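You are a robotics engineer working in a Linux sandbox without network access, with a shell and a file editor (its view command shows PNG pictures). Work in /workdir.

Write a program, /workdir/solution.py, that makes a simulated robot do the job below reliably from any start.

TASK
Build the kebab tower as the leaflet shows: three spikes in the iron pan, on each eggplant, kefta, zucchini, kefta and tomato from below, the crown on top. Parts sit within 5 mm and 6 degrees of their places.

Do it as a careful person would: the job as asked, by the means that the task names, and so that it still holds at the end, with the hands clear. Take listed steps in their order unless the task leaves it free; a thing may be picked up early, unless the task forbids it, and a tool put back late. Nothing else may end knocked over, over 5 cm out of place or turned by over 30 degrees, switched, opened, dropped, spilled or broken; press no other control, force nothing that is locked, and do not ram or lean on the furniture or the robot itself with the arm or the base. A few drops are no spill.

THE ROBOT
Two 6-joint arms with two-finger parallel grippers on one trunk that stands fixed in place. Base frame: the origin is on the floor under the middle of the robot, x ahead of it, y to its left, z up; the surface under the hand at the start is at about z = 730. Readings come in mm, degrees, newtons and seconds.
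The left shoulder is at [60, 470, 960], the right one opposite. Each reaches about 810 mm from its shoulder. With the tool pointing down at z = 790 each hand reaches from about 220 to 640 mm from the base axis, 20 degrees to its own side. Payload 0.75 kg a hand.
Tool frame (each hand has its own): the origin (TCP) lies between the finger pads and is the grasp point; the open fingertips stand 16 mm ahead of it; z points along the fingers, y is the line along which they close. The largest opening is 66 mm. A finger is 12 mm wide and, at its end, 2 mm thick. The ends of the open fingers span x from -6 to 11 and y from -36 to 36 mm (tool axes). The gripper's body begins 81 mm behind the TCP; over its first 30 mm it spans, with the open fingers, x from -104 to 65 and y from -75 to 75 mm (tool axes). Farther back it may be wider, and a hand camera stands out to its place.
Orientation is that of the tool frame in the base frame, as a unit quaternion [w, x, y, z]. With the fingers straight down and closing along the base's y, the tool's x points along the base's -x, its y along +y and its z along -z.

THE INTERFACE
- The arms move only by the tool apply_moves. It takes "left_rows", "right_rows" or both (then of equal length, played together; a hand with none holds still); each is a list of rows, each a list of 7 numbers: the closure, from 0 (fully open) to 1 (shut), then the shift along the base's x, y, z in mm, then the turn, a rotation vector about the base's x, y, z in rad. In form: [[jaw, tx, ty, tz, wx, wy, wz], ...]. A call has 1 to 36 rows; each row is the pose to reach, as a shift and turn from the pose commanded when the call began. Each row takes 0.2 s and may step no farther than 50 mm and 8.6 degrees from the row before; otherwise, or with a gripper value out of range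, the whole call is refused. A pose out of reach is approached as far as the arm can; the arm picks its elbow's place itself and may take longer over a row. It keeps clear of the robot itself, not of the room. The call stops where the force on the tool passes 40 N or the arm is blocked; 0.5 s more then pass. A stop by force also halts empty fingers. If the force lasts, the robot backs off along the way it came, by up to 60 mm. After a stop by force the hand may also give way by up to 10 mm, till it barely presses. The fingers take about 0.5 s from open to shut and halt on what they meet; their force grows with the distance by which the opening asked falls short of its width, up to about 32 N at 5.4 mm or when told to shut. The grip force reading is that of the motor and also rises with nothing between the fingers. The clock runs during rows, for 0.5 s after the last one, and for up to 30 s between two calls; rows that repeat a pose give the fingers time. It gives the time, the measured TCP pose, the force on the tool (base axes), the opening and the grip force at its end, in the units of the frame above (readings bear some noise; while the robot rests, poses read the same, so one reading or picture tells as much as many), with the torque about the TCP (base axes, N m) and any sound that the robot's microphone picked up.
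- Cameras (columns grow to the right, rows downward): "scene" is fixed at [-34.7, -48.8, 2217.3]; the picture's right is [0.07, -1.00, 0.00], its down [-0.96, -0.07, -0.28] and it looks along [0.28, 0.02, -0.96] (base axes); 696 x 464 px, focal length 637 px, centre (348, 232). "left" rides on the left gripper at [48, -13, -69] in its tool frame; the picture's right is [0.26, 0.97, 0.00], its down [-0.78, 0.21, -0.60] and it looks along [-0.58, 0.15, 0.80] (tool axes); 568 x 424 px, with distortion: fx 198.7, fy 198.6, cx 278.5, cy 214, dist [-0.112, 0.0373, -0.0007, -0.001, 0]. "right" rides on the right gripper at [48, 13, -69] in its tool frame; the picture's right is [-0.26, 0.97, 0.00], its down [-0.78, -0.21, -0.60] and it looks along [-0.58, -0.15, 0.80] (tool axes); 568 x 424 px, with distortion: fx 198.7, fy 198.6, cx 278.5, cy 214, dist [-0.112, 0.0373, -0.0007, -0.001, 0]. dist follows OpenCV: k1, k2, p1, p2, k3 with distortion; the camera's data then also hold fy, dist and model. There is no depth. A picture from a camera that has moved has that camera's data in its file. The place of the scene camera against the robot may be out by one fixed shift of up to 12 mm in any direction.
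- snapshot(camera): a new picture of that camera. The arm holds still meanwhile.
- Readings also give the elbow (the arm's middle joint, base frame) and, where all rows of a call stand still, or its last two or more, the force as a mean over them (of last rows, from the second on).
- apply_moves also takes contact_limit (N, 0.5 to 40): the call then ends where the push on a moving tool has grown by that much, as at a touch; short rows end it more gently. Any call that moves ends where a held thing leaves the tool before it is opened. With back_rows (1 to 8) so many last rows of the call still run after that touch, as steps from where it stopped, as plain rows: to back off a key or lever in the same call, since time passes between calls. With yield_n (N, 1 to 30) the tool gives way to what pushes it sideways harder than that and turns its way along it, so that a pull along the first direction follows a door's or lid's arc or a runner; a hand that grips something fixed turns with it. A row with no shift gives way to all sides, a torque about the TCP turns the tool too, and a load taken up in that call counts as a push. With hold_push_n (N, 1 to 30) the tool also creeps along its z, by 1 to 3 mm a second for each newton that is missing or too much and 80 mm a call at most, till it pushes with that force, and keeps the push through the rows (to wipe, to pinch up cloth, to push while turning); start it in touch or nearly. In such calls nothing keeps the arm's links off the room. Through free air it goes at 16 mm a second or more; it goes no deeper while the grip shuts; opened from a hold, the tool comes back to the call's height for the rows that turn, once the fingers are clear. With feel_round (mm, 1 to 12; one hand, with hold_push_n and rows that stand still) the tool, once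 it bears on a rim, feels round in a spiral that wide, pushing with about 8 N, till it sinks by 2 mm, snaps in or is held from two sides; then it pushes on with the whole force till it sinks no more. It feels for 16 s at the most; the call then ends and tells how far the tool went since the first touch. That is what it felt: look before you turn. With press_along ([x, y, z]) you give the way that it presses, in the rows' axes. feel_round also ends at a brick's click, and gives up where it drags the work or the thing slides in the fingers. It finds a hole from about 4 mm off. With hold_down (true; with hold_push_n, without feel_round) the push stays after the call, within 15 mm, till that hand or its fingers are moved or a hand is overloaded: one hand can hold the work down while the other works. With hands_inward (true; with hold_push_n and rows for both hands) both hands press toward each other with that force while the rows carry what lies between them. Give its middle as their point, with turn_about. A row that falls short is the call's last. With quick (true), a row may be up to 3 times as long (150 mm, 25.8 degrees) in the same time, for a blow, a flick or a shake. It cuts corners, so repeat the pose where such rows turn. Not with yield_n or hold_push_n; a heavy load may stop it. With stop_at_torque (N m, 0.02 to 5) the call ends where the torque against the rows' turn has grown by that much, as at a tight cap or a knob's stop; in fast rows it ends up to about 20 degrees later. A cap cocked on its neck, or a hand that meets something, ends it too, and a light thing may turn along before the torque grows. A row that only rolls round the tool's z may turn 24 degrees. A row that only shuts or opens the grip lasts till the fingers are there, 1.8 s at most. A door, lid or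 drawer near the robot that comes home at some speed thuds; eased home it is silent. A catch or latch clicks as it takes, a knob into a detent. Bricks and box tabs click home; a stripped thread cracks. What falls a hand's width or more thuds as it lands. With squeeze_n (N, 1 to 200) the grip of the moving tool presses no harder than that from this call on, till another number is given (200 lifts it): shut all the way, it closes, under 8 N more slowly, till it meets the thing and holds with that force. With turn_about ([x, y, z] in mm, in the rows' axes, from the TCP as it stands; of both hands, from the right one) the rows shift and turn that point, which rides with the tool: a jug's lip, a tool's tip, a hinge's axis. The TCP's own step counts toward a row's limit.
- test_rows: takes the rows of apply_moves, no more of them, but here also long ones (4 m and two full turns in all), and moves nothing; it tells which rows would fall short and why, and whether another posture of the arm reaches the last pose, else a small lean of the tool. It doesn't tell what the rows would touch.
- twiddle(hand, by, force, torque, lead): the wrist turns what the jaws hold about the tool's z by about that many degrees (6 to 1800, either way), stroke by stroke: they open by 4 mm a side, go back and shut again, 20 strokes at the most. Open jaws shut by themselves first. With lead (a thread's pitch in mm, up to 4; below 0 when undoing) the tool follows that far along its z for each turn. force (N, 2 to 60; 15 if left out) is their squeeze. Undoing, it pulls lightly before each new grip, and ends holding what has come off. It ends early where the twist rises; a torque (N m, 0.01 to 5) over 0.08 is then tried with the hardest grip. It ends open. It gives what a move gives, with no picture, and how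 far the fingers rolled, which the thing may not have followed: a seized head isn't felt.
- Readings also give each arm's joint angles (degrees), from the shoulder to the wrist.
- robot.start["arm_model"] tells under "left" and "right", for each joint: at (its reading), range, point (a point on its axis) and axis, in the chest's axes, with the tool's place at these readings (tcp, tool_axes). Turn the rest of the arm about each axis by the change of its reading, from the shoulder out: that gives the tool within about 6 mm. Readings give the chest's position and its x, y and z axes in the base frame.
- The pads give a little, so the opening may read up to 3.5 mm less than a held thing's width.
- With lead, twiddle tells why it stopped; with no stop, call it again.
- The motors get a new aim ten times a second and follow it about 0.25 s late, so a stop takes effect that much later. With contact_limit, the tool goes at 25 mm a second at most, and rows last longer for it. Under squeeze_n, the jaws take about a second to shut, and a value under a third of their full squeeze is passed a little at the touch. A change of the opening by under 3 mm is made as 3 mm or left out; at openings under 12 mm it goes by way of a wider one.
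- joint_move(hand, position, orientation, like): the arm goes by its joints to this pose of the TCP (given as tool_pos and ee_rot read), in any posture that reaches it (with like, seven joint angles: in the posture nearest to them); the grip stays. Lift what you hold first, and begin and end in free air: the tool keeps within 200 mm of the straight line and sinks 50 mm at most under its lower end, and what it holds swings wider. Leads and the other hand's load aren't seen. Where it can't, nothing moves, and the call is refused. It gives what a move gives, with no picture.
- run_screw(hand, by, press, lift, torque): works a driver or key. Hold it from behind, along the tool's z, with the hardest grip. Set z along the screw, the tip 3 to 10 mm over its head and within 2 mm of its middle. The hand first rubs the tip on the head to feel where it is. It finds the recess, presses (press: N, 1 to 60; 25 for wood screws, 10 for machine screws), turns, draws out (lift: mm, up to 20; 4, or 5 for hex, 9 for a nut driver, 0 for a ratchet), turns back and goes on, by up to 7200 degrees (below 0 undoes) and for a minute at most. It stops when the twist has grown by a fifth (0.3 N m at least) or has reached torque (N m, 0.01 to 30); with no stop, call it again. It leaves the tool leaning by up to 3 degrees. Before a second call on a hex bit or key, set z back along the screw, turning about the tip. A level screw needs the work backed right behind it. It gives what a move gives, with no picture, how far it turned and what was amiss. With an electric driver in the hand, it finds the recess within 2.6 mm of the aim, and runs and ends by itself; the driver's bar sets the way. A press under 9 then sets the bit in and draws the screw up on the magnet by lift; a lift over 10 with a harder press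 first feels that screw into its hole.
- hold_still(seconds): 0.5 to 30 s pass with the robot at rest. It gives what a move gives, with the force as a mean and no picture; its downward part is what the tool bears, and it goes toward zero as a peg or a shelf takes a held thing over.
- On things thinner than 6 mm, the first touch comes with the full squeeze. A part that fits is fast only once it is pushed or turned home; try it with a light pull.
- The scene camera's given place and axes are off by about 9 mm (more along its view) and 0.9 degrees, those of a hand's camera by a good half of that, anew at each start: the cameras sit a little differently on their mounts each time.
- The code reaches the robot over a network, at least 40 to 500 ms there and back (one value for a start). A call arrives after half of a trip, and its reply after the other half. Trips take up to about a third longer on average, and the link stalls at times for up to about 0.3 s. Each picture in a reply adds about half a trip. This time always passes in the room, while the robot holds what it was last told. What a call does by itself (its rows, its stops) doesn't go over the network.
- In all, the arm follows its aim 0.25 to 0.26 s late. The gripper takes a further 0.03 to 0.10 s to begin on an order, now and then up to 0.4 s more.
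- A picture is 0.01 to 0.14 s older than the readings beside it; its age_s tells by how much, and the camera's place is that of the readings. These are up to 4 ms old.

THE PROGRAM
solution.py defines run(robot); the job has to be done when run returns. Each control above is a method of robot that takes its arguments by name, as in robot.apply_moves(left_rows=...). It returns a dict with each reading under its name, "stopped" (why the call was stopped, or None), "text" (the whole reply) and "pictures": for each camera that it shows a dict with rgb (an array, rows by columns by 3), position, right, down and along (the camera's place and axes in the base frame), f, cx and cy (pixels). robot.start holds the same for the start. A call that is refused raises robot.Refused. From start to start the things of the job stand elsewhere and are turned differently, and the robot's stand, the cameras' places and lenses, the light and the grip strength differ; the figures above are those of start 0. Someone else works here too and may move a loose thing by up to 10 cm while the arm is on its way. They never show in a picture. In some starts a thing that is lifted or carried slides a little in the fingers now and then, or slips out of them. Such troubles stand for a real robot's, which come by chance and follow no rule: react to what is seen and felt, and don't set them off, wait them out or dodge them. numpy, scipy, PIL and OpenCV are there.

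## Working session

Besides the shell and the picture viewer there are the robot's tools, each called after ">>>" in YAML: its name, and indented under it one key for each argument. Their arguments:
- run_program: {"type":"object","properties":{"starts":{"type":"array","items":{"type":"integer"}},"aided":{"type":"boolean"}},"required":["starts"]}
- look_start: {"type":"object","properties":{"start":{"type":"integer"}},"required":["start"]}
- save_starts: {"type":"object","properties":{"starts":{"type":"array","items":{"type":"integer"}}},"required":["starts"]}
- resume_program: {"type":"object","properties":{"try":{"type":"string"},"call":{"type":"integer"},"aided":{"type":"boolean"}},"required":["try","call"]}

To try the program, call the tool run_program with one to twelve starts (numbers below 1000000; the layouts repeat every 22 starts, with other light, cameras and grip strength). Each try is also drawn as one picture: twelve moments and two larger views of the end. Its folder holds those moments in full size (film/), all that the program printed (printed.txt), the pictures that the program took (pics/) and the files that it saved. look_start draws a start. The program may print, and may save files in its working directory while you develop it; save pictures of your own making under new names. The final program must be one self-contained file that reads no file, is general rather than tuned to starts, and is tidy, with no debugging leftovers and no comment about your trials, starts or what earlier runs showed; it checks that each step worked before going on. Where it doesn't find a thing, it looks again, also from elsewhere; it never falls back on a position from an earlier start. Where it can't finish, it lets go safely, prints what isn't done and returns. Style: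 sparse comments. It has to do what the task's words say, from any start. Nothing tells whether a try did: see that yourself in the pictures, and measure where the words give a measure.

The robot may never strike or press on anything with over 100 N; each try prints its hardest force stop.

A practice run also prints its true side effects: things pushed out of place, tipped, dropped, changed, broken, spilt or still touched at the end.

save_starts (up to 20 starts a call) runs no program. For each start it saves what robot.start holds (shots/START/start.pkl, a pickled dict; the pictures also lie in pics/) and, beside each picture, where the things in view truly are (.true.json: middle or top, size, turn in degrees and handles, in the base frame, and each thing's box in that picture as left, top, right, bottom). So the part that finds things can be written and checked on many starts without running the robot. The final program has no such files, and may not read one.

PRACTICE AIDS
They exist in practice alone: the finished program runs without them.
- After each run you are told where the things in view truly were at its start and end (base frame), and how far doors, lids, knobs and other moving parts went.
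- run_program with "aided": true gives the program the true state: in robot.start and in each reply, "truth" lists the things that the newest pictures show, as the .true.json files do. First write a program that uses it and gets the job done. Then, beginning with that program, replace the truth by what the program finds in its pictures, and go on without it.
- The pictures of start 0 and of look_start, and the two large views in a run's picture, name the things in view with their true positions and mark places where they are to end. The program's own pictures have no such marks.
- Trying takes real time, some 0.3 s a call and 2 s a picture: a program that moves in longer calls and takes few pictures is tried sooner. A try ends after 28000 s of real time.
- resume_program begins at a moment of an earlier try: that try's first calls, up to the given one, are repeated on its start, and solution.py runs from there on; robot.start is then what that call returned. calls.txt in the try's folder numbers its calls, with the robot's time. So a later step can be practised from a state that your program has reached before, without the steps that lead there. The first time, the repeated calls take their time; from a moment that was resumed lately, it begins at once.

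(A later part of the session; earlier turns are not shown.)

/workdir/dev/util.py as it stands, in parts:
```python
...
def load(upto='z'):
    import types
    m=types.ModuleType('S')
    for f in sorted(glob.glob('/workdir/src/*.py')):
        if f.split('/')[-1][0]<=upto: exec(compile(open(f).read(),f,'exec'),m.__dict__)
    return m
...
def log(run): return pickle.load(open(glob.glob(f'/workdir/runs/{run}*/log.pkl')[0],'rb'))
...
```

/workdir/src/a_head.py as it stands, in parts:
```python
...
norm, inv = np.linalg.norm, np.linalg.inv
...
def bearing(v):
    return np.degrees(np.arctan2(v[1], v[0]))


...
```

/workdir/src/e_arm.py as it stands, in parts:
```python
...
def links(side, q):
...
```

```bash
cd /workdir && for s in 0 1 2; do echo "=== $s"; grep -n -A14 "FETCH kefta" runs/012_start$s/notes.txt | grep -v "confirm\|found" | cut -c1-190 | tail -n +1 | awk 'NR<=60' | cut -d']' -f1- | sed 's/^[0-9]*[-:]//' | tail -32; done
```

```text
=== 0
[c237 p107 52s]   gripped 42.2 of 43.6 miss [-0.51 -1.29  0.96] 5.8
[c239 p108 52s]   in hand 2 [ 3.   -0.22  8.24] [-0.65 -0.22  0.89] lean 2.66 score 0.81 width 42.2
[c239 p108 52s]   approach cost 7.31 height 41.75 heading 47.61 [45.74 42.98 77.01  0.81 33.4  -3.28]
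[c244 p110 53s]   in hand 2 [ 3.   -0.42  8.57] [-0.01 -0.2   0.33] lean 0.57 score 0.83 width 42.2
[c244 p110 53s]   measure side shift [-1.67 -2.49  1.35] base moved [-0.25 -0.74  0.23] lean 0.75 0.47 scores [0.84 0.89 0.77 0.84]
[c244 p110 53s]   miss [  0.59  -1.45 135.28] above 127.5 force [1.3, 1.1, 2.6]
[c247 p112 53s]   in hand 2 [ 3.   -0.39  8.61] [-0.07 -0.01  0.14] lean 0.51 score 0.85 width 42.2
[c247 p112 53s]   measure side shift [-0.27 -0.94  1.05] base moved [-0.32 -0.35  0.06] lean 0.5 0.64 scores [0.84 0.95 0.84 0.81]
[c247 p112 53s]   miss [ -0.28  -0.84 127.22] above 127.5 force [1.0, -0.6, 2.6]
[c250 p114 53s]   in hand 2 [ 2.87 -0.38  8.71] [-0.14  0.01  0.11] lean 1.14 score 0.84 width 42.2
[c250 p114 53s]   measure side shift [-0.99 -1.76  1.21] base moved [-0.05  0.5   0.  ] lean 1.23 0.46 scores [0.82 0.89 0.8  0.88]
-
[c326 p149 61s] FETCH kefta 0 [ 343.19 -337.46  750.73] costs [18.69 19.22 19.36 14.98 15.5  15.58 13.92 14.44 14.52]
[c326 p149 61s]   pick right heading 124.63 tilt 35.0 rise 1.29
[c332 p151 62s]   gripped 42.2 of 43.6 miss [ 1.42 -0.06  0.28] 5.0
[c334 p152 62s]   in hand 2 [1.33 0.25 8.88] [-0.38  0.25  0.91] lean 0.89 score 0.85 width 42.2
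[c334 p152 62s]   approach cost 7.52 height 27.43 heading 65.9 [ 40.95  56.62  44.37  17.69  48.55 -33.23]
[c338 p154 62s]   in hand 2 [1.39 0.08 9.47] [ 0.07 -0.17  0.59] lean 0.89 score 0.92 width 42.2
[c338 p154 62s]   measure side shift [-0.46 -0.82  0.16] base moved [-1.19 -0.49 -0.08] lean 0.91 0.48 scores [0.91 0.88 0.82 0.68]
[c338 p154 62s]   miss [ 1.49  1.7  92.22] above 83.5 force [-9.4, -8.4, -1.8]
[c341 p156 62s]   in hand 2 [1.33 0.05 9.55] [-0.04 -0.    0.05] lean 0.35 score 0.91 width 42.2
[c341 p156 62s]   measure side shift [-1.56 -2.62  0.54] base moved [-1.02 -0.94  0.04] lean 0.28 0.27 scores [0.91 0.97 0.83 0.6 ]
[c341 p156 62s]   miss [-0.82 -0.16 82.86] above 83.5 force [13.9, 10.6, -0.7]
[c344 p158 62s]   in hand 2 [1.32 0.05 9.56] [-0.06 -0.03  0.09] lean 0.34 score 0.93 width 42.1
-
[c358 p166 63s] FETCH kefta 1 [ 270.12 -269.56  742.8 ] costs [15.5  15.35 14.44 14.29]
[c358 p166 63s]   pick right heading -50.35 tilt 30.0 rise 1.2
[c366 p168 63s]   gripped 38.6 of 43.6 miss [ -9.18   1.32 -16.41] 5.0
[c367 p168 63s] TROUBLE the kefta was not gripped
[c367 p168 64s] FETCH kefta 1 [ 269.39 -268.02  743.04] costs [15.5  15.38 14.44 14.31]
[c367 p168 64s]   pick right heading 138.23 tilt 30.0 rise 0.41
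[c375 p170 64s]   gripped 35.0 of 43.6 miss [ -7.61  -1.77 -18.43] 4.7
=== 1
[c218 p100 38s]   approach cost 5.0 height 17.25 heading -45.6 [-44.64  35.58  92.06  -1.66  23.38  -7.09]
[c222 p102 43s]   in hand 2 [2.39 0.41 8.32] [-0.14  0.1   0.16] lean 2.22 score 0.92 width 42.6
[c222 p102 43s]   measure side shift [ 0.02  0.02 -0.01] base moved [-0.58  0.65 -0.03] lean 2.25 0.4 scores [0.93 0.96 0.83 0.81]
[c222 p102 43s]   miss [ -0.19  -0.74 134.92] above 127.5 force [-4.4, 4.6, -0.8]
[c225 p104 43s]   in hand 2 [2.35 0.46 8.46] [-0.04  0.03  0.13] lean 0.13 score 0.95 width 42.6
[c225 p104 44s]   measure side shift [0.38 0.25 0.88] base moved [ 0.56 -0.27  0.04] lean 0.05 0.44 scores [0.93 1.   0.86 0.82]
[c225 p104 44s]   miss [  0.01   0.96 126.79] above 127.5 force [-0.5, 1.3, 2.2]
[c228 p106 44s]   in hand 2 [2.33 0.51 8.46] [-0.01  0.02 -0.03] lean 0.43 score 0.91 width 42.6
[c228 p106 44s]   measure side shift [0.31 0.25 0.92] base moved [-0.15 -0.02  0.  ] lean 0.47 0.55 scores [0.93 1.   0.81 0.81]
-
[c233 p108 44s] FETCH kefta 2 [ 703.64 -240.64  742.62] costs [13.32 15.98 14.65 10.33]
[c233 p108 44s]   pick right heading 23.0 tilt 35.0 rise 1.34
[c239 p110 48s]   gripped 42.4 of 43.6 miss [-1.02 -0.84 -0.15] 4.1
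[c241 p111 48s]   in hand 2 [ 5.22 -0.   11.17] [-0.39 -0.    0.6 ] lean 0.49 score 0.84 width 42.4
[c241 p111 48s]   approach cost 4.32 height 17.25 heading 54.4 [47.9  40.4  82.84  8.04 24.48 -8.8 ]
[c246 p113 53s]   in hand 2 [ 5.44 -0.04 11.57] [ 0.22 -0.04  0.4 ] lean 1.07 score 0.86 width 41.4
[c246 p113 53s]   measure side shift [-0.33 -0.95  1.07] base moved [-0.88  0.53 -0.03] lean 1.02 0.58 scores [0.82 0.97 0.57 0.86]
[c246 p113 53s]   miss [  0.14  -0.35 135.73] above 127.5 force [-1.7, -1.1, 1.3]
[c249 p115 53s]   in hand 2 [ 5.3  -0.14 11.8 ] [-0.17 -0.14  0.29] lean 0.14 score 0.77 width 41.4
[c249 p115 53s]   measure side shift [-0.66 -0.8   0.15] base moved [-0.97 -0.   -0.06] lean 0.51 0.88 scores [0.79 0.99 0.72 0.91]
[c249 p115 53s]   miss [ -0.34   1.12 128.67] above 127.5 force [-5.3, -7.0, -1.4]
[c252 p117 53s]   in hand 2 [ 5.08 -0.26 12.1 ] [-0.26 -0.11  0.35] lean 1.24 score 0.85 width 41.4
[c252 p117 53s]   measure side shift [-1.4  -1.6   0.34] base moved [ 0.26 -0.6  -0.  ] lean 1.34 0.9 scores [0.86 0.96 0.78 0.92]
-
[c330 p154 71s] FETCH kefta 0 [ 460.98 -441.52  741.19] costs [14.96 17.62 16.29 12.3  14.96 13.63 11.42 14.37 12.85]
[c330 p154 71s]   pick right heading 81.68 tilt 30.0 rise 2.96
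[c336 p156 72s]   gripped 42.0 of 43.6 miss [ 0.75 -1.45 -0.18] 3.6
[c338 p157 72s]   in hand 2 [ 3.32 -0.39 11.6 ] [-0.34 -0.39  0.9 ] lean 5.13 score 0.83 width 42.0
[c338 p157 72s]   approach cost 10000.75 height 5.0 heading 86.16 [ 41.6   71.64  10.79  17.46  78.97 -38.9 ]
[c338 p157 72s] TROUBLE the kefta can't reach its place as it is held
[c356 p164 77s]   approach cost 10000.75 height 5.0 heading 86.16 [ 41.6   71.64  10.79  17.46  78.97 -38.9 ]
[c356 p164 77s] TROUBLE the kefta can't reach its place as it is held
=== 2
[c174 p80 40s] FETCH kefta 0 [329.23  74.17 742.48] costs [19.58 19.25 15.18 21.92 18.44 13.25 15.98 15.48 12.27 17.85 11.84  9.4  13.52 13.19  9.13 15.86 12.34  7.2 ]
[c174 p80 40s]   pick right heading 61.08 tilt 30.0 rise 1.21
[c181 p82 40s]   gripped 41.9 of 43.6 miss [-2.41 -0.92 -0.22] 5.5
[c183 p83 40s]   in hand 2 [ 5.52 -0.31  9.79] [-0.41 -0.31  0.78] lean 1.82 score 0.95 width 41.9
[c183 p83 40s]   approach cost 16.23 height 78.5 heading 49.64 [44.72 59.28 44.52  3.39 48.65 -2.13]
[c187 p85 41s]   in hand 2 [ 5.14 -0.37 10.64] [-0.37 -0.06  0.85] lean 1.4 score 0.88 width 41.9
[c187 p85 41s]   measure side shift [-1.37 -1.24  0.24] base moved [-0.27 -2.18 -0.02] lean 1.63 0.14 scores [0.92 0.97 0.85 0.77]
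[c187 p85 41s]   miss [  0.54   1.83 134.96] above 127.5 force [-2.6, -2.8, -0.2]
[c190 p87 41s]   in hand 2 [ 5.22 -0.36 10.32] [ 0.15  0.04 -0.44] lean 0.89 score 0.86 width 41.9
[c190 p87 41s]   measure side shift [-2.28 -2.06  0.56] base moved [-1.26 -1.35  0.02] lean 1.25 0.48 scores [0.86 0.88 0.83 0.81]
[c190 p87 41s]   miss [ -2.36  -1.51 124.22] above 127.5 force [-6.7, -6.9, -1.4]
[c193 p89 41s]   in hand 2 [ 5.15 -0.35 10.55] [-0.13  0.01  0.36] lean 0.28 score 0.87 width 41.9
[c193 p89 41s]   measure side shift [-1.39 -1.25  0.22] base moved [0.13 0.37 0.04] lean 0.39 0.49 scores [0.92 1.   0.89 0.82]
-
[c201 p93 42s] FETCH kefta 1 [ 270.13 -182.59  741.47] costs [15.98 15.48 17.85 11.84  9.4  13.52 13.19 15.86 12.34  7.2 ]
[c201 p93 42s]   pick left heading -73.18 tilt 35.0 rise 2.6
[c208 p95 46s]   gripped 42.9 of 43.6 miss [-3.45  2.78 -3.07] 3.7
[c210 p96 46s]   in hand 2 [ 7.84  0.06 14.78] [-0.27  0.06  1.22] lean 2.31 score 0.96 width 42.9
[c210 p96 46s]   approach cost 4.87 height 17.25 heading -53.85 [-43.96  35.34  92.34 -17.58  19.26  19.54]
[c215 p98 47s]   in hand 2 [ 7.74  0.21 14.9 ] [-0.1   0.16  0.11] lean 0.65 score 0.92 width 42.9
[c215 p98 47s]   measure side shift [-0.84  0.69  0.2 ] base moved [ 0.7  -0.74  0.19] lean 0.84 0.2 scores [0.9  0.95 0.83 0.95]
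[c215 p98 47s]   miss [  0.04   0.07 140.68] above 127.5 force [1.0, -0.4, 2.1]
[c218 p100 47s]   in hand 2 [ 7.74  0.23 14.96] [-0.06  0.08  0.15] lean 0.22 score 0.89 width 42.9
[c218 p100 47s]   measure side shift [-0.36 -0.07 -0.91] base moved [ 0.55  0.15 -0.03] lean 0.29 0.36 scores [0.91 0.98 0.89 0.91]
[c218 p100 47s]   miss [  2.28  -0.28 133.92] above 127.5 force [1.0, -0.5, 2.1]
[c221 p102 47s]   in hand 2 [ 7.77  0.16 14.83] [ 0.01 -0.01 -0.05] lean 0.13 score 0.9 width 42.9
```

```bash
cd /workdir && cat > dev/plays.py <<'E'
from util import *
S=load(); run,a,b=sys.argv[1],int(sys.argv[2]),int(sys.argv[3])
for t,x in log(run):
    if t=='play' and a<=x['call']<=b:
        A,B=S.links(x['side'],x['q'])[0],S.links(x['side'],x['goal'])[0]
        extra=[l for l in x['text'].splitlines() if not l.startswith(('time','left_','right_','chest'))]
        f=[l.split(':')[1] for l in x['text'].splitlines() if l.startswith(x['side']+'_force')]
        print(x['call'],x['side'],'at',A[:3,3].round(),'off',(A-B)[:3,3].round(1),'q',np.degrees(x['q']).round(),'dq',np.degrees(x['q']-x['goal']).round(1),*f,' | '.join(extra)[:230])
E
python3 dev/plays.py 012_start0 359 378; python3 - <<'E'
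import sys; sys.path.insert(0,'/workdir/dev')
from util import *
import collections
S=load()
for s in range(8):
    for t,x in log(f'012_start{s}'):
        if t=='play':
            A,B=S.links(x['side'],x['q'])[0],S.links(x['side'],x['goal'])[0]
            if S.norm((A-B)[:3,3])>5.5: print(s,x['call'],x['side'],A[:3,3].round(),(A-B)[:3,3].round(),np.degrees(x['q']).round(),x['load'])
E
```

```text
359 right at [ 345. -145.  939.] off [-0.9 -0.5 -0.6] q [ 55.  17.  93. -15.  71.  76.] dq [ 0.1 -0.1  0.3 -0.1 -0.2  0.4]  [4.1, 5.4, -1.3] right joints allow a turn about the tool's z of: [100.0, -250.0]
360 right at [ 269. -269.  801.] off [ 0.3 -0.2 -0.3] q [ 61.  17. 130. -35.  49. 136.] dq [-0.2 -0.1  0.2  0.1 -0.4 -0.1]  [-0.2, 1.5, 3.4] right joints allow a turn about the tool's z of: [40.0, -170.0]
362 right at [ 269. -267.  766.] off [ 1.2 -0.2  5.5] q [ 63.  24. 130. -41.  45. 145.] dq [-0.1 -1.   0.   0.4  0.7 -0.6]  [-1.3, -3.3, 3.2] right hand out of reach, approached as far as the arm can: row 7 (row 7: the arm would meet the robot's body; short by 6.0 mm and 0.0 degrees) | right joints allow a turn about the tool's z of: [0.0, -90.0]
364 right at [ 269. -267.  766.] off [ 1.2 -0.2 15.7] q [ 63.  24. 130. -41.  45. 145.] dq [-0.8 -3.4  0.4  2.7  1.3 -4.3]  [-0.3, -2.4, 0.8] right hand out of reach, approached as far as the arm can: row 3 (row 3: the arm would meet the robot's body; short by 7.0 mm and 0.0 degrees) | right joints allow a turn about the tool's z of: [0.0, -90.0]
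365 right at [ 268. -265.  769.] off [ 0.9  1.2 18.9] q [ 63.  24. 130. -41.  46. 145.] dq [-0.4 -3.9  0.3  2.7  1.8 -3.9]  [-0.8, -2.1, 2.2] right joints allow a turn about the tool's z of: [0.0, -90.0]
368 right at [ 244. -295.  842.] off [-1.4 -2.4 17.6] q [ 45.   8. 127.  -2.  61.   4.] dq [ 0.  -2.4 -1.  -0.2  4.5 -0.1]  [-2.2, -1.7, 1.9] right joints allow a turn about the tool's z of: [170.0, -180.0]
369 right at [ 268. -272.  818.] off [-0.4 -0.3 19.3] q [  27.   14.  129.   32.   53. -135.] dq [ 0.3 -3.6 -0.2 -2.1  2.8  3.1]  [0.4, 0.9, 2.7] right joints allow a turn about the tool's z of: [310.0, -40.0]
371 right at [ 273. -272.  780.] off [ 2.1  0.1 19.8] q [  25.   23.  127.   36.   50. -141.] dq [ 0.2 -3.9  0.3 -2.1  2.   3.2]  [-2.1, -1.0, 3.0] right joints allow a turn about the tool's z of: [310.0, -30.0]
373 right at [ 271. -274.  769.] off [ 0.3 -1.5 19.2] q [  25.   24.  128.   37.   47. -142.] dq [ 0.1 -3.9  0.6 -2.5  2.1  3.4]  [0.4, -0.3, 2.4] right joints allow a turn about the tool's z of: [310.0, -30.0]
374 right at [ 272. -273.  770.] off [ 0.8 -1.2 20.1] q [  25.   24.  128.   37.   47. -142.] dq [ 0.1 -4.1  0.5 -2.5  2.2  3.4]  [-2.7, -1.4, 2.6] right joints allow a turn about the tool's z of: [310.0, -30.0]
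377 right at [ 271. -272.  818.] off [-0.  -0.2 18.9] q [  26.   15.  128.   32.   54. -136.] dq [ 0.4 -3.6 -0.1 -2.   2.4  2.9]  [-0.1, 0.8, 2.1] right joints allow a turn about the tool's z of: [310.0, -40.0]
0 122 left [544.  16. 919.] [ 0.  1. -6.] [-42.  50.  43.  -6.  58.  17.] eggplant
0 342 right [543.  10. 927.] [-0.  0.  6.] [ 41.  54.  35.  15.  60. -29.] kefta
0 345 right [543.   9. 932.] [-1. -1. -6.] [ 41.  55.  32.  14.  63. -29.] kefta
0 362 right [ 269. -267.  766.] [ 1. -0.  6.] [ 63.  24. 130. -41.  45. 145.] None
0 364 right [ 269. -267.  766.] [ 1. -0. 16.] [ 63.  24. 130. -41.  45. 145.] None
0 365 right [ 268. -265.  769.] [ 1.  1. 19.] [ 63.  24. 130. -41.  46. 145.] None
0 368 right [ 244. -295.  842.] [-1. -2. 18.] [ 45.   8. 127.  -2.  61.   4.] None
0 369 right [ 268. -272.  818.] [-0. -0. 19.] [  27.   14.  129.   32.   53. -135.] None
0 371 right [ 273. -272.  780.] [ 2.  0. 20.] [  25.   23.  127.   36.   50. -141.] None
0 373 right [ 271. -274.  769.] [ 0. -1. 19.] [  25.   24.  128.   37.   47. -142.] None
0 374 right [ 272. -273.  770.] [ 1. -1. 20.] [  25.   24.  128.   37.   47. -142.] None
0 377 right [ 271. -272.  818.] [-0. -0. 19.] [  26.   15.  128.   32.   54. -136.] None
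0 379 right [ 274. -270.  779.] [ 1.  0. 19.] [  25.   23.  127.   36.   51. -140.] None
0 381 right [ 275. -271.  770.] [ 3. -1. 21.] [  25.   24.  127.   37.   48. -143.] None
0 382 right [ 273. -270.  770.] [ 1.  0. 20.] [  26.   24.  127.   37.   48. -142.] None
0 385 right [ 247. -291.  823.] [-0. -1. 19.] [ 44.  12. 127.  -1.  59.   2.] None
0 386 right [ 272. -266.  821.] [ 0. -1. 20.] [ 61.  14. 129. -34.  53. 133.] None
0 388 right [ 245. -301.  834.] [ 1. -1. 20.] [ 41.   9. 129.   2.  59. -17.] None
0 389 right [ 257. -284.  818.] [-1. -1. 18.] [  26.   13.  132.   31.   52. -135.] None
0 391 right [ 260. -285.  780.] [ 1. -0. 19.] [  25.   22.  130.   34.   50. -140.] None
0 393 right [ 258. -287.  768.] [-1. -1. 19.] [  24.   23.  131.   37.   47. -145.] None
0 394 right [ 261. -285.  769.] [ 3.  0. 19.] [  24.   23.  131.   38.   47. -145.] None
0 397 right [ 236. -303.  824.] [ 2.  1. 20.] [ 42.  11. 129.   2.  59.  -2.] None
0 398 right [ 260. -282.  820.] [ 1. -1. 19.] [ 61.  13. 131. -31.  53. 137.] None
0 400 right [ 255. -270.  788.] [ 3.  0. 27.] [ 64.  20. 130. -36.  50. 147.] None
1 236 right [ 708. -235.  768.] [2. 3. 5.] [19. 64. 48.  5. 34. -4.] None
2 199 right [526.   3. 980.] [-1. -1. 21.] [44. 59. 13.  4. 81. -2.] None
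2 206 left [ 271. -179.  758.] [ 2. -1.  5.] [-72.  62.  53.   2.  29.  -7.] None
2 207 left [ 271. -179.  758.] [ 2. -1.  5.] [-72.  62.  53.   2.  29.  -7.] None
2 209 left [ 270. -180.  809.] [-1. -2.  6.] [-72.  57.  52.   1.  35.  -5.] kefta
2 216 left [457.  57. 956.] [ 2. -1.  6.] [-44.  24.  84.  -9.  39.  10.] kefta
2 219 left [457.  57. 955.] [3. 0. 5.] [-44.  24.  84.  -9.  39.  10.] kefta
2 222 left [457.  58. 955.] [2. 0. 6.] [-44.  24.  84.  -9.  39.  10.] kefta
2 228 left [458.  58. 940.] [3. 0. 6.] [-44.  24.  86.  -9.  35.  11.] kefta
2 231 left [457.  58. 956.] [2. 0. 7.] [-44.  23.  85.  -9.  38.  10.] kefta
2 237 left [456.  57. 940.] [ 1. -0.  6.] [-44.  25.  86.  -9.  36.  10.] kefta
2 242 left [457.  55. 978.] [ 2. -2.  6.] [-44.  23.  80.  -8.  44.   9.] kefta
2 244 left [328. 376. 985.] [ 1. -0.  6.] [-18. -12. 118.  -2.  74.  -3.] kefta
2 261 left [458.  58. 963.] [2. 1. 6.] [-44.  23.  83.  -9.  40.  10.] kefta
2 265 left [458.  57. 957.] [ 2. -1.  7.] [-44.  24.  84.  -9.  39.  10.] kefta
2 268 left [456.  57. 956.] [ 2. -1.  6.] [-44.  24.  84.  -9.  38.  10.] kefta
2 271 left [457.  58. 954.] [2. 1. 5.] [-44.  24.  84.  -8.  38.  10.] kefta
2 277 left [457.  58. 940.] [ 2. -0.  7.] [-44.  24.  87.  -9.  34.  10.] kefta
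2 286 left [456.  58. 940.] [ 2. -0.  6.] [-44.  24.  86.  -9.  35.  10.] kefta
2 289 left [457.  57. 956.] [ 2. -1.  7.] [-44.  24.  84.  -9.  39.  10.] kefta
2 291 left [458.  55. 980.] [ 1. -2.  6.] [-44.  23.  80.  -8.  44.   9.] kefta
2 293 left [329. 375. 985.] [ 1. -1.  6.] [-18. -12. 117.  -2.  75.  -3.] kefta
2 310 left [456.  58. 963.] [ 1. -0.  6.] [-46.  23.  83.  -3.  40.  -0.] kefta
2 314 left [456.  57. 956.] [ 2. -0.  6.] [-46.  24.  83.  -3.  40.  -1.] kefta
2 317 left [456.  57. 955.] [ 2. -1.  6.] [-46.  24.  84.  -3.  39.  -1.] kefta
2 320 left [457.  56. 955.] [ 3. -1.  6.] [-46.  24.  84.  -3.  38.  -1.] kefta
2 326 left [457.  56. 939.] [ 2. -2.  7.] [-46.  25.  86.  -3.  35.  -1.] kefta
2 329 left [456.  56. 954.] [ 2. -2.  6.] [-46.  24.  84.  -3.  39.  -0.] kefta
2 332 left [457.  56. 955.] [ 3. -1.  6.] [-46.  24.  84.  -3.  38.  -1.] kefta
2 335 left [457.  57. 955.] [ 2. -1.  6.] [-46.  24.  84.  -3.  39.  -1.] kefta
2 337 left [458.  54. 980.] [ 1. -2.  6.] [-46.  23.  80.  -3.  44.  -1.] kefta
2 339 left [330. 375. 985.] [ 2. -1.  6.] [-18. -11. 117.  -2.  75.  -3.] kefta
2 356 left [458.  56. 963.] [ 3. -1.  6.] [-44.  24.  82.  -9.  41.  10.] kefta
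2 360 left [457.  57. 956.] [ 2. -0.  7.] [-44.  24.  83.  -9.  39.  10.] kefta
2 363 left [456.  57. 956.] [ 1. -1.  6.] [-44.  24.  83.  -9.  40.  10.] kefta
2 366 left [456.  57. 957.] [ 2. -0.  7.] [-44.  24.  83.  -9.  40.  10.] kefta
2 369 left [457.  56. 955.] [ 2. -1.  6.] [-44.  24.  83.  -9.  39.  10.] kefta
2 372 left [457.  56. 955.] [ 2. -1.  6.] [-44.  24.  84.  -9.  38.  10.] kefta
2 378 left [457.  57. 940.] [ 2. -1.  6.] [-44.  25.  85.  -9.  36.  10.] kefta
2 381 left [457.  55. 956.] [ 2. -2.  7.] [-44.  24.  83.  -8.  39.   9.] kefta
2 383 left [458.  53. 978.] [ 2. -3.  5.] [-44.  24.  79.  -8.  44.   8.] kefta
2 385 left [329. 376. 985.] [ 1. -1.  6.] [-18. -12. 118.  -2.  75.  -3.] kefta
2 402 left [457.  57. 964.] [ 3. -1.  6.] [-46.  23.  83.  -3.  40.  -1.] kefta
2 406 left [457.  56. 956.] [ 2. -1.  6.] [-46.  24.  83.  -3.  40.  -0.] kefta
2 409 left [456.  57. 955.] [ 1. -1.  7.] [-46.  24.  84.  -3.  39.  -0.] kefta
2 412 left [456.  56. 954.] [ 2. -1.  6.] [-46.  23.  85.  -3.  37.  -0.] kefta
2 418 left [456.  56. 939.] [ 1. -2.  6.] [-46.  25.  85.  -4.  37.  -0.] kefta
2 424 left [457.  56. 954.] [ 3. -2.  5.] [-46.  24.  84.  -3.  38.  -1.] kefta
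2 429 left [456.  54. 980.] [ 2. -3.  7.] [-46.  23.  79.  -3.  45.  -0.] kefta
2 431 left [329. 375. 985.] [ 1. -1.  7.] [-18. -12. 117.  -2.  75.  -3.] kefta
2 448 left [457.  58. 963.] [ 2. -0.  6.] [-45.  23.  83.  -4.  40.   0.] kefta
2 455 left [457.  57. 954.] [ 2. -1.  6.] [-46.  24.  84.  -3.  38.  -1.] kefta
2 458 left [456.  58. 956.] [2. 0. 7.] [-46.  24.  84.  -3.  39.  -1.] kefta
2 461 left [456.  57. 954.] [ 2. -1.  6.] [-46.  24.  84.  -3.  39.  -1.] kefta
2 464 left [456.  57. 955.] [ 2. -1.  6.] [-46.  24.  84.  -3.  39.  -1.] kefta
2 467 left [456.  56. 956.] [ 2. -1.  8.] [-46.  24.  83.  -3.  39.  -1.] kefta
2 470 left [456.  56. 957.] [ 2. -2.  9.] [-45.  24.  83.  -4.  39.  -1.] kefta
2 472 left [458.  53. 979.] [ 2. -3.  6.] [-45.  23.  79.  -4.  44.  -1.] kefta
2 474 left [329. 375. 985.] [ 1. -1.  7.] [-18. -12. 118.  -2.  74.  -4.] kefta
2 491 left [457.  58. 963.] [2. 0. 6.] [-44.  24.  82. -10.  41.  11.] kefta
2 498 left [458.  57. 956.] [ 3. -0.  6.] [-44.  24.  84.  -9.  38.  11.] kefta
2 501 left [457.  57. 955.] [ 2. -0.  5.] [-44.  24.  84.  -9.  39.  10.] kefta
2 504 left [457.  56. 955.] [ 2. -1.  6.] [-44.  24.  84. -10.  38.  11.] kefta
2 507 left [456.  56. 955.] [ 1. -1.  6.] [-44.  24.  84. -10.  39.  11.] kefta
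2 510 left [456.  57. 957.] [ 2. -0.  8.] [-44.  24.  83.  -9.  39.  11.] kefta
2 513 left [458.  56. 955.] [ 3. -1.  6.] [-44.  24.  83.  -9.  39.  11.] kefta
2 515 left [459.  54. 979.] [ 2. -2.  6.] [-44.  24.  79.  -9.  44.  10.] kefta
4 268 left [552.  11. 946.] [-0. -1.  8.] [-47.  51.  36.  14.  62. -28.] zucchini
4 338 right [ 274. -302.  770.] [ 0. -2. 10.] [ 61.  26. 131. -43.  52. 152.] None
4 340 right [ 274. -302.  770.] [-0. -2. 19.] [ 61.  26. 131. -43.  51. 151.] None
4 341 right [ 274. -301.  771.] [ 0. -1. 20.] [ 61.  26. 130. -43.  52. 151.] None
4 344 right [ 244. -327.  842.] [-1.  0. 18.] [ 41.   9. 128.  -4.  66.   8.] None
4 345 right [ 280. -301.  820.] [-0. -1. 19.] [  18.   17.  127.   33.   60. -142.] None
4 347 right [ 278. -304.  780.] [-1. -1. 18.] [  16.   26.  127.   37.   57. -150.] None
4 349 right [ 279. -304.  770.] [-1. -1. 19.] [  16.   27.  127.   38.   54. -152.] None
4 350 right [ 279. -304.  770.] [-1. -1. 19.] [  16.   27.  127.   38.   54. -152.] None
4 352 right [ 281. -302.  833.] [ 1.  1. 19.] [  16.   16.  127.   34.   63. -144.] kefta
4 355 right [556.   3. 984.] [ 1. -0. 18.] [ 41.  53.  28.   9.  64. -13.] kefta
4 359 right [554.   3. 978.] [ 1.  1. 20.] [ 41.  51.  33.   9.  61. -14.] kefta
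4 362 right [554.   2. 968.] [ 1. -1. 10.] [ 41.  52.  32.   9.  62. -13.] kefta
4 365 right [554.   2. 982.] [ 1. -1. 23.] [ 42.  52.  30.   8.  64. -13.] kefta
4 368 right [553.   3. 977.] [-0.  0. 19.] [ 42.  53.  28.   8.  65. -12.] kefta
4 444 left [314. 264. 956.] [-2.  0.  5.] [-41.   6. 104.   3.  83.  18.] None
5 256 left [ 270. -141.  767.] [ 1. -1.  6.] [ -76.   53.   77.   76.   17. -108.] None
5 259 left [ 273. -140.  821.] [ 2. -1. 10.] [-76.  47.  77.  59.  22. -88.] kefta
5 261 left [511.  29. 967.] [ 0. -4. 11.] [-47.  38.  57.   8.  55.  -1.] kefta
5 265 left [510.  31. 954.] [ 0. -2.  6.] [-47.  38.  59.  10.  53.  -1.] kefta
5 268 left [511.  30. 958.] [ 1. -3. 11.] [-46.  38.  57.   7.  55.   2.] kefta
5 271 left [511.  32. 959.] [ 2. -1. 12.] [-46.  37.  60.   9.  53.   2.] kefta
5 274 left [509.  30. 958.] [ 0. -3. 10.] [-46.  37.  60.   8.  53.   3.] kefta
5 277 left [510.  30. 955.] [ 1. -4.  8.] [-46.  38.  59.   7.  53.   5.] kefta
5 280 left [509.  32. 953.] [-1. -1.  6.] [-46.  38.  59.   6.  54.   7.] kefta
5 283 left [512.  32. 954.] [ 2. -1.  7.] [-45.  38.  58.   4.  54.   8.] kefta
5 285 left [514.  30. 988.] [ 2. -3. 11.] [-46.  38.  53.   6.  59.   9.] kefta
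5 287 left [331. 378. 991.] [-1. -4. 12.] [-21. -13. 117.   4.  75.   2.] kefta
5 304 left [512.  29. 967.] [ 2. -4. 11.] [-46.  38.  55.   8.  57.  -0.] kefta
5 308 left [509.  31. 959.] [ 1. -4. 12.] [-47.  37.  60.  10.  53.  -0.] kefta
5 311 left [511.  31. 959.] [ 1. -2. 11.] [-46.  37.  59.   8.  53.   2.] kefta
5 314 left [510.  30. 957.] [ 1. -4. 10.] [-46.  37.  59.   7.  53.   3.] kefta
5 317 left [511.  31. 960.] [ 2. -4. 13.] [-46.  37.  60.   7.  52.   5.] kefta
5 320 left [510.  30. 956.] [ 1. -4. 10.] [-46.  37.  59.   6.  53.   6.] kefta
5 323 left [510.  29. 958.] [ 0. -4. 12.] [-46.  38.  58.   5.  54.   8.] kefta
5 326 left [511.  30. 956.] [ 1. -3.  9.] [-45.  38.  58.   4.  54.  10.] kefta
5 328 left [511.  28. 989.] [ 0. -3. 13.] [-46.  37.  53.   6.  59.  10.] kefta
5 330 left [333. 378. 991.] [ 2. -4. 12.] [-21. -12. 117.   4.  75.   2.] kefta
5 347 left [512.  30. 965.] [ 1. -3. 10.] [-47.  38.  56.   9.  56.  -1.] kefta
5 351 left [508.  32. 959.] [ 0. -3. 12.] [-47.  37.  60.  10.  53.  -0.] kefta
5 354 left [511.  30. 956.] [ 1. -3.  9.] [-46.  38.  58.   8.  54.   2.] kefta
5 357 left [510.  32. 954.] [-0. -2.  7.] [-46.  38.  58.   7.  55.   4.] kefta
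5 360 left [512.  31. 958.] [ 1. -2. 12.] [-46.  38.  57.   6.  56.   6.] kefta
5 363 left [512.  30. 959.] [ 2. -3. 12.] [-46.  38.  57.   5.  54.   7.] kefta
5 366 left [511.  31. 955.] [ 1. -3.  9.] [-45.  38.  58.   4.  54.   9.] kefta
5 369 left [510.  32. 953.] [-0. -1.  7.] [-45.  38.  58.   4.  55.  10.] kefta
5 371 left [512.  31. 986.] [ 2. -1. 12.] [-46.  37.  53.   5.  59.  11.] kefta
5 373 left [332. 378. 988.] [ 0. -4.  9.] [-22. -12. 117.   4.  74.   1.] kefta
5 390 left [512.  28. 966.] [ 2. -5. 12.] [-47.  39.  55.   9.  57.  -0.] kefta
5 394 left [511.  29. 960.] [ 1. -5. 13.] [-47.  38.  57.   9.  55.   1.] kefta
5 397 left [511.  30. 955.] [ 1. -3.  8.] [-46.  38.  58.   8.  54.   2.] kefta
5 400 left [509.  32. 952.] [-1. -1.  6.] [-46.  39.  57.   7.  56.   4.] kefta
5 403 left [511.  31. 952.] [ 0. -2.  6.] [-46.  39.  57.   5.  55.   6.] kefta
5 406 left [510.  31. 954.] [-1. -2.  8.] [-46.  39.  57.   5.  56.   8.] kefta
5 409 left [512.  31. 956.] [ 1. -3.  9.] [-45.  39.  57.   3.  55.  10.] kefta
5 412 left [511.  31. 952.] [ 0. -3.  6.] [-45.  39.  56.   3.  57.  11.] kefta
5 414 left [512.  26. 990.] [ 1. -5. 14.] [-46.  39.  49.   5.  62.  12.] kefta
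6 319 right [342. 134. 805.] [1. 3. 5.] [65. 58. 49. -1. 46. -2.] zucchini
6 432 right [534. -90. 934.] [0. 2. 9.] [37. 48. 40.  4. 79.  0.] tomato
6 469 left [453. -51. 941.] [-0. -1. 12.] [-53.  51.  35.  -0.  69.   2.] tomato
7 184 right [568. -25. 937.] [  1.  -0. -17.] [ 39.  59.  22.  10.  72. -14.] kefta
7 343 right [569. -25. 872.] [-2. -1. -7.] [ 38.  56.  42.  15.  54. -25.] kefta
7 417 left [563. -23. 967.] [-1.  1. 15.] [-43.  61.  15.  -4.  67.  10.] None
7 601 right [520. -28. 971.] [-1. -1. -6.] [ 36.  45.  45.  28.  67. -52.] crown
```

```bash
cd /workdir && python3 - <<'E'
import sys; sys.path.insert(0,'/workdir/dev')
from util import *
S=load()
for s in range(8):
    for t,x in log(f'012_start{s}'):
        if t=='play' and 'out of reach' in x['text']:
            A=S.links(x['side'],x['q'])[0]; l=[l for l in x['text'].splitlines() if 'out of reach' in l][0]
            print(s,x['call'],x['side'],A[:3,3].round(),round(S.bearing(A[:3,2])),round(np.degrees(np.arccos(-A[2,2]))),l[l.index('('):][:90])
E
for s in 6 7; do grep -A22 "FETCH crown" runs/012_start$s/notes.txt | grep -v found | cut -c1-230 | head -16; done; grep -h "PLACED tomato" runs/012_start[67]/notes.txt | cut -c1-150
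```

```text
0 362 right [ 269. -267.  766.] -47 30 (row 7: the arm would meet the robot's body; short by 6.0 mm and 0.0 degrees)
0 364 right [ 269. -267.  766.] -47 30 (row 3: the arm would meet the robot's body; short by 7.0 mm and 0.0 degrees)
0 400 right [ 255. -270.  788.] -52 30 (row 8: the arm would meet the robot's body; short by 3.0 mm and 0.0 degrees)
2 206 left [ 271. -179.  758.] -71 36 (row 3: the arm would meet the robot's body; short by 5.0 mm and 0.0 degrees)
4 338 right [ 274. -302.  770.] -56 37 (row 6: the arm would meet the robot's body; short by 6.0 mm and 0.0 degrees)
4 340 right [ 274. -302.  770.] -56 37 (row 3: the arm would meet the robot's body; short by 3.0 mm and 0.0 degrees)
5 256 left [ 270. -141.  767.] -54 48 (row 2: the arm would meet the robot's body; short by 6.0 mm and 1.0 degrees)
5 257 left [ 270. -138.  765.] -54 47 (row 2: the arm would meet the robot's body; short by 3.0 mm and 1.0 degrees)
[c509 p240 72s] FETCH crown 3 [ 718.42 -449.13  729.65] costs [2.36]
[c509 p240 72s]   pick right heading -2.85 tilt 30.0 rise 0.0
[c511 p241 73s]   confirm crown [-0.57 -0.34  0.5 ] lean 0.68 score 0.83
[c513 p242 73s]   confirm crown [-0.23 -0.01 -0.4 ] lean 0.83 score 0.81
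[c515 p242 73s]   gripped 26.9 of 27.0 miss [-2.17  0.05 -0.9 ] 21.8
[c517 p243 73s]   in hand 2 [18.61  0.1  33.32] [-0.65  0.03  0.22] lean 0.41 score 0.79 width 26.9
[c517 p243 73s]   approach cost 0.36 height 0.0 heading 49.62 [ 40.35  26.1   81.4    5.46  44.64 -13.67]
[c524 p245 74s] TROUBLE the crown is not to be made out in the hand
[c542 p252 77s]   approach cost 0.36 height 0.0 heading 49.62 [ 40.35  26.1   81.4    5.46  44.64 -13.67]
[c548 p254 77s] TROUBLE the crown is not to be made out in the hand
[c566 p261 81s]   approach cost 0.36 height 0.0 heading 49.62 [ 40.35  26.1   81.4    5.46  44.64 -13.67]
[c572 p263 82s] TROUBLE the crown is not to be made out in the hand
[c590 p270 85s]   approach cost 0.36 height 0.0 heading 49.62 [ 40.35  26.1   81.4    5.46  44.64 -13.67]
[c596 p272 86s] TROUBLE the crown is not to be made out in the hand
[c614 p279 90s]   approach cost 0.36 height 0.0 heading 49.62 [ 40.35  26.1   81.4    5.46  44.64 -13.67]
[c618 p281 90s]   in hand 2 [18.78 -0.01 32.72] [ 0.18 -0.11 -0.6 ] lean 0.72 score 0.65 width 26.9
[c478 p224 57s] FETCH crown 3 [ 733.8  -463.7   729.65] costs [4.74]
[c478 p224 57s]   pick right heading -14.83 tilt 35.0 rise 0.0
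[c480 p225 58s]   confirm crown [ 0.99 -0.96 -1.13] lean 0.62 score 0.81
[c482 p226 58s]   confirm crown [ 0.34 -0.57 -0.57] lean 1.05 score 0.71
[c484 p226 58s]   gripped 27.1 of 27.0 miss [ 0.02 -0.33 -0.59] 23.3
[c486 p227 58s]   in hand 2 [18.36 -0.16 31.92] [-0.71 -0.13  0.43] lean 1.32 score 0.66 width 27.1
[c486 p227 58s]   approach cost 1.9 height 0.0 heading 83.66 [ 36.05  43.78  52.19  29.62  60.12 -54.8 ]
[c491 p229 59s]   in hand 2 [18.43 -0.23 31.92] [ 0.06 -0.07 -0.  ] lean 0.34 score 0.75 width 27.1
[c491 p229 59s]   measure side shift [ 0.19  1.21 -0.09] base moved [ 0.86  1.24 -0.14] [-1.83  3.14  0.05] [ 1.72  2.21 -0.56] lean 0.42 1.28 scores [0.75 0.65 0.8  0.61 0.   0.67 0.68 0.43]
[c491 p229 59s]   miss [-0.94  1.79 22.88] above 17.0 force [13.2, 9.7, 0.2]
[c494 p231 59s]   in hand 2 [18.37 -0.19 31.93] [ 0.18 -0.   -0.07] lean 0.78 score 0.78 width 27.1
[c494 p231 59s]   measure side shift [0.29 0.33 0.98] base moved [-0.4  -0.03  0.15] [ 0.86 -1.3   0.12] [ 0.25 -0.02 -0.24] lean 0.27 1.33 scores [0.77 0.62 0.58 0.75 0.   0.6  0.79 0.28]
[c494 p231 59s]   miss [-0.48 -1.75 15.73] above 17.0 force [-0.3, -0.4, -0.7]
[c497 p233 59s]   in hand 2 [18.37 -0.19 31.96] [ 0.21 -0.02 -0.08] lean 0.5 score 0.79 width 27.1
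[c497 p233 59s]   measure side shift [0.56 0.47 2.01] base moved [0. 2. 0.] [-1.  -2.5  0. ] [-0.85  0.85 -0.  ] lean 0.22 1.33 scores [0.76 0.65 0.   0.   0.   0.   0.   0.  ]
[c499 p233 59s] TROUBLE the place for the crown is not to be made out
[c451 p212 68s]   PLACED tomato [-0.27 -0.63  0.36] 1.83 [0.95 1.  ] ['tomato', 'tomato']
[c482 p227 70s]   PLACED tomato [-0.59 -0.05 -3.68] 1.4 [0.91 0.97] ['tomato', None]
[c509 p240 72s]   PLACED tomato [-0.09  1.14 -0.39] 0.32 [0.92 0.86] ['tomato', 'tomato']
[c419 p194 54s]   PLACED tomato [-2.6   2.41 -4.33] 0.56 [0.97 0.94] ['tomato', 'tomato']
[c442 p205 55s]   PLACED tomato [-0.88  0.31 -1.76] 1.09 [0.81 0.92] ['tomato', None]
[c478 p224 57s]   PLACED tomato [ 0.88 -0.53 -0.84] 1.19 [0.96 0.95] ['tomato', 'tomato']
```

```bash
cd /workdir && python3 dev/see.py 012_start7 p228,p229,p230,p231,p232,p233 140 1.55 3
```

```text
(no output)
```

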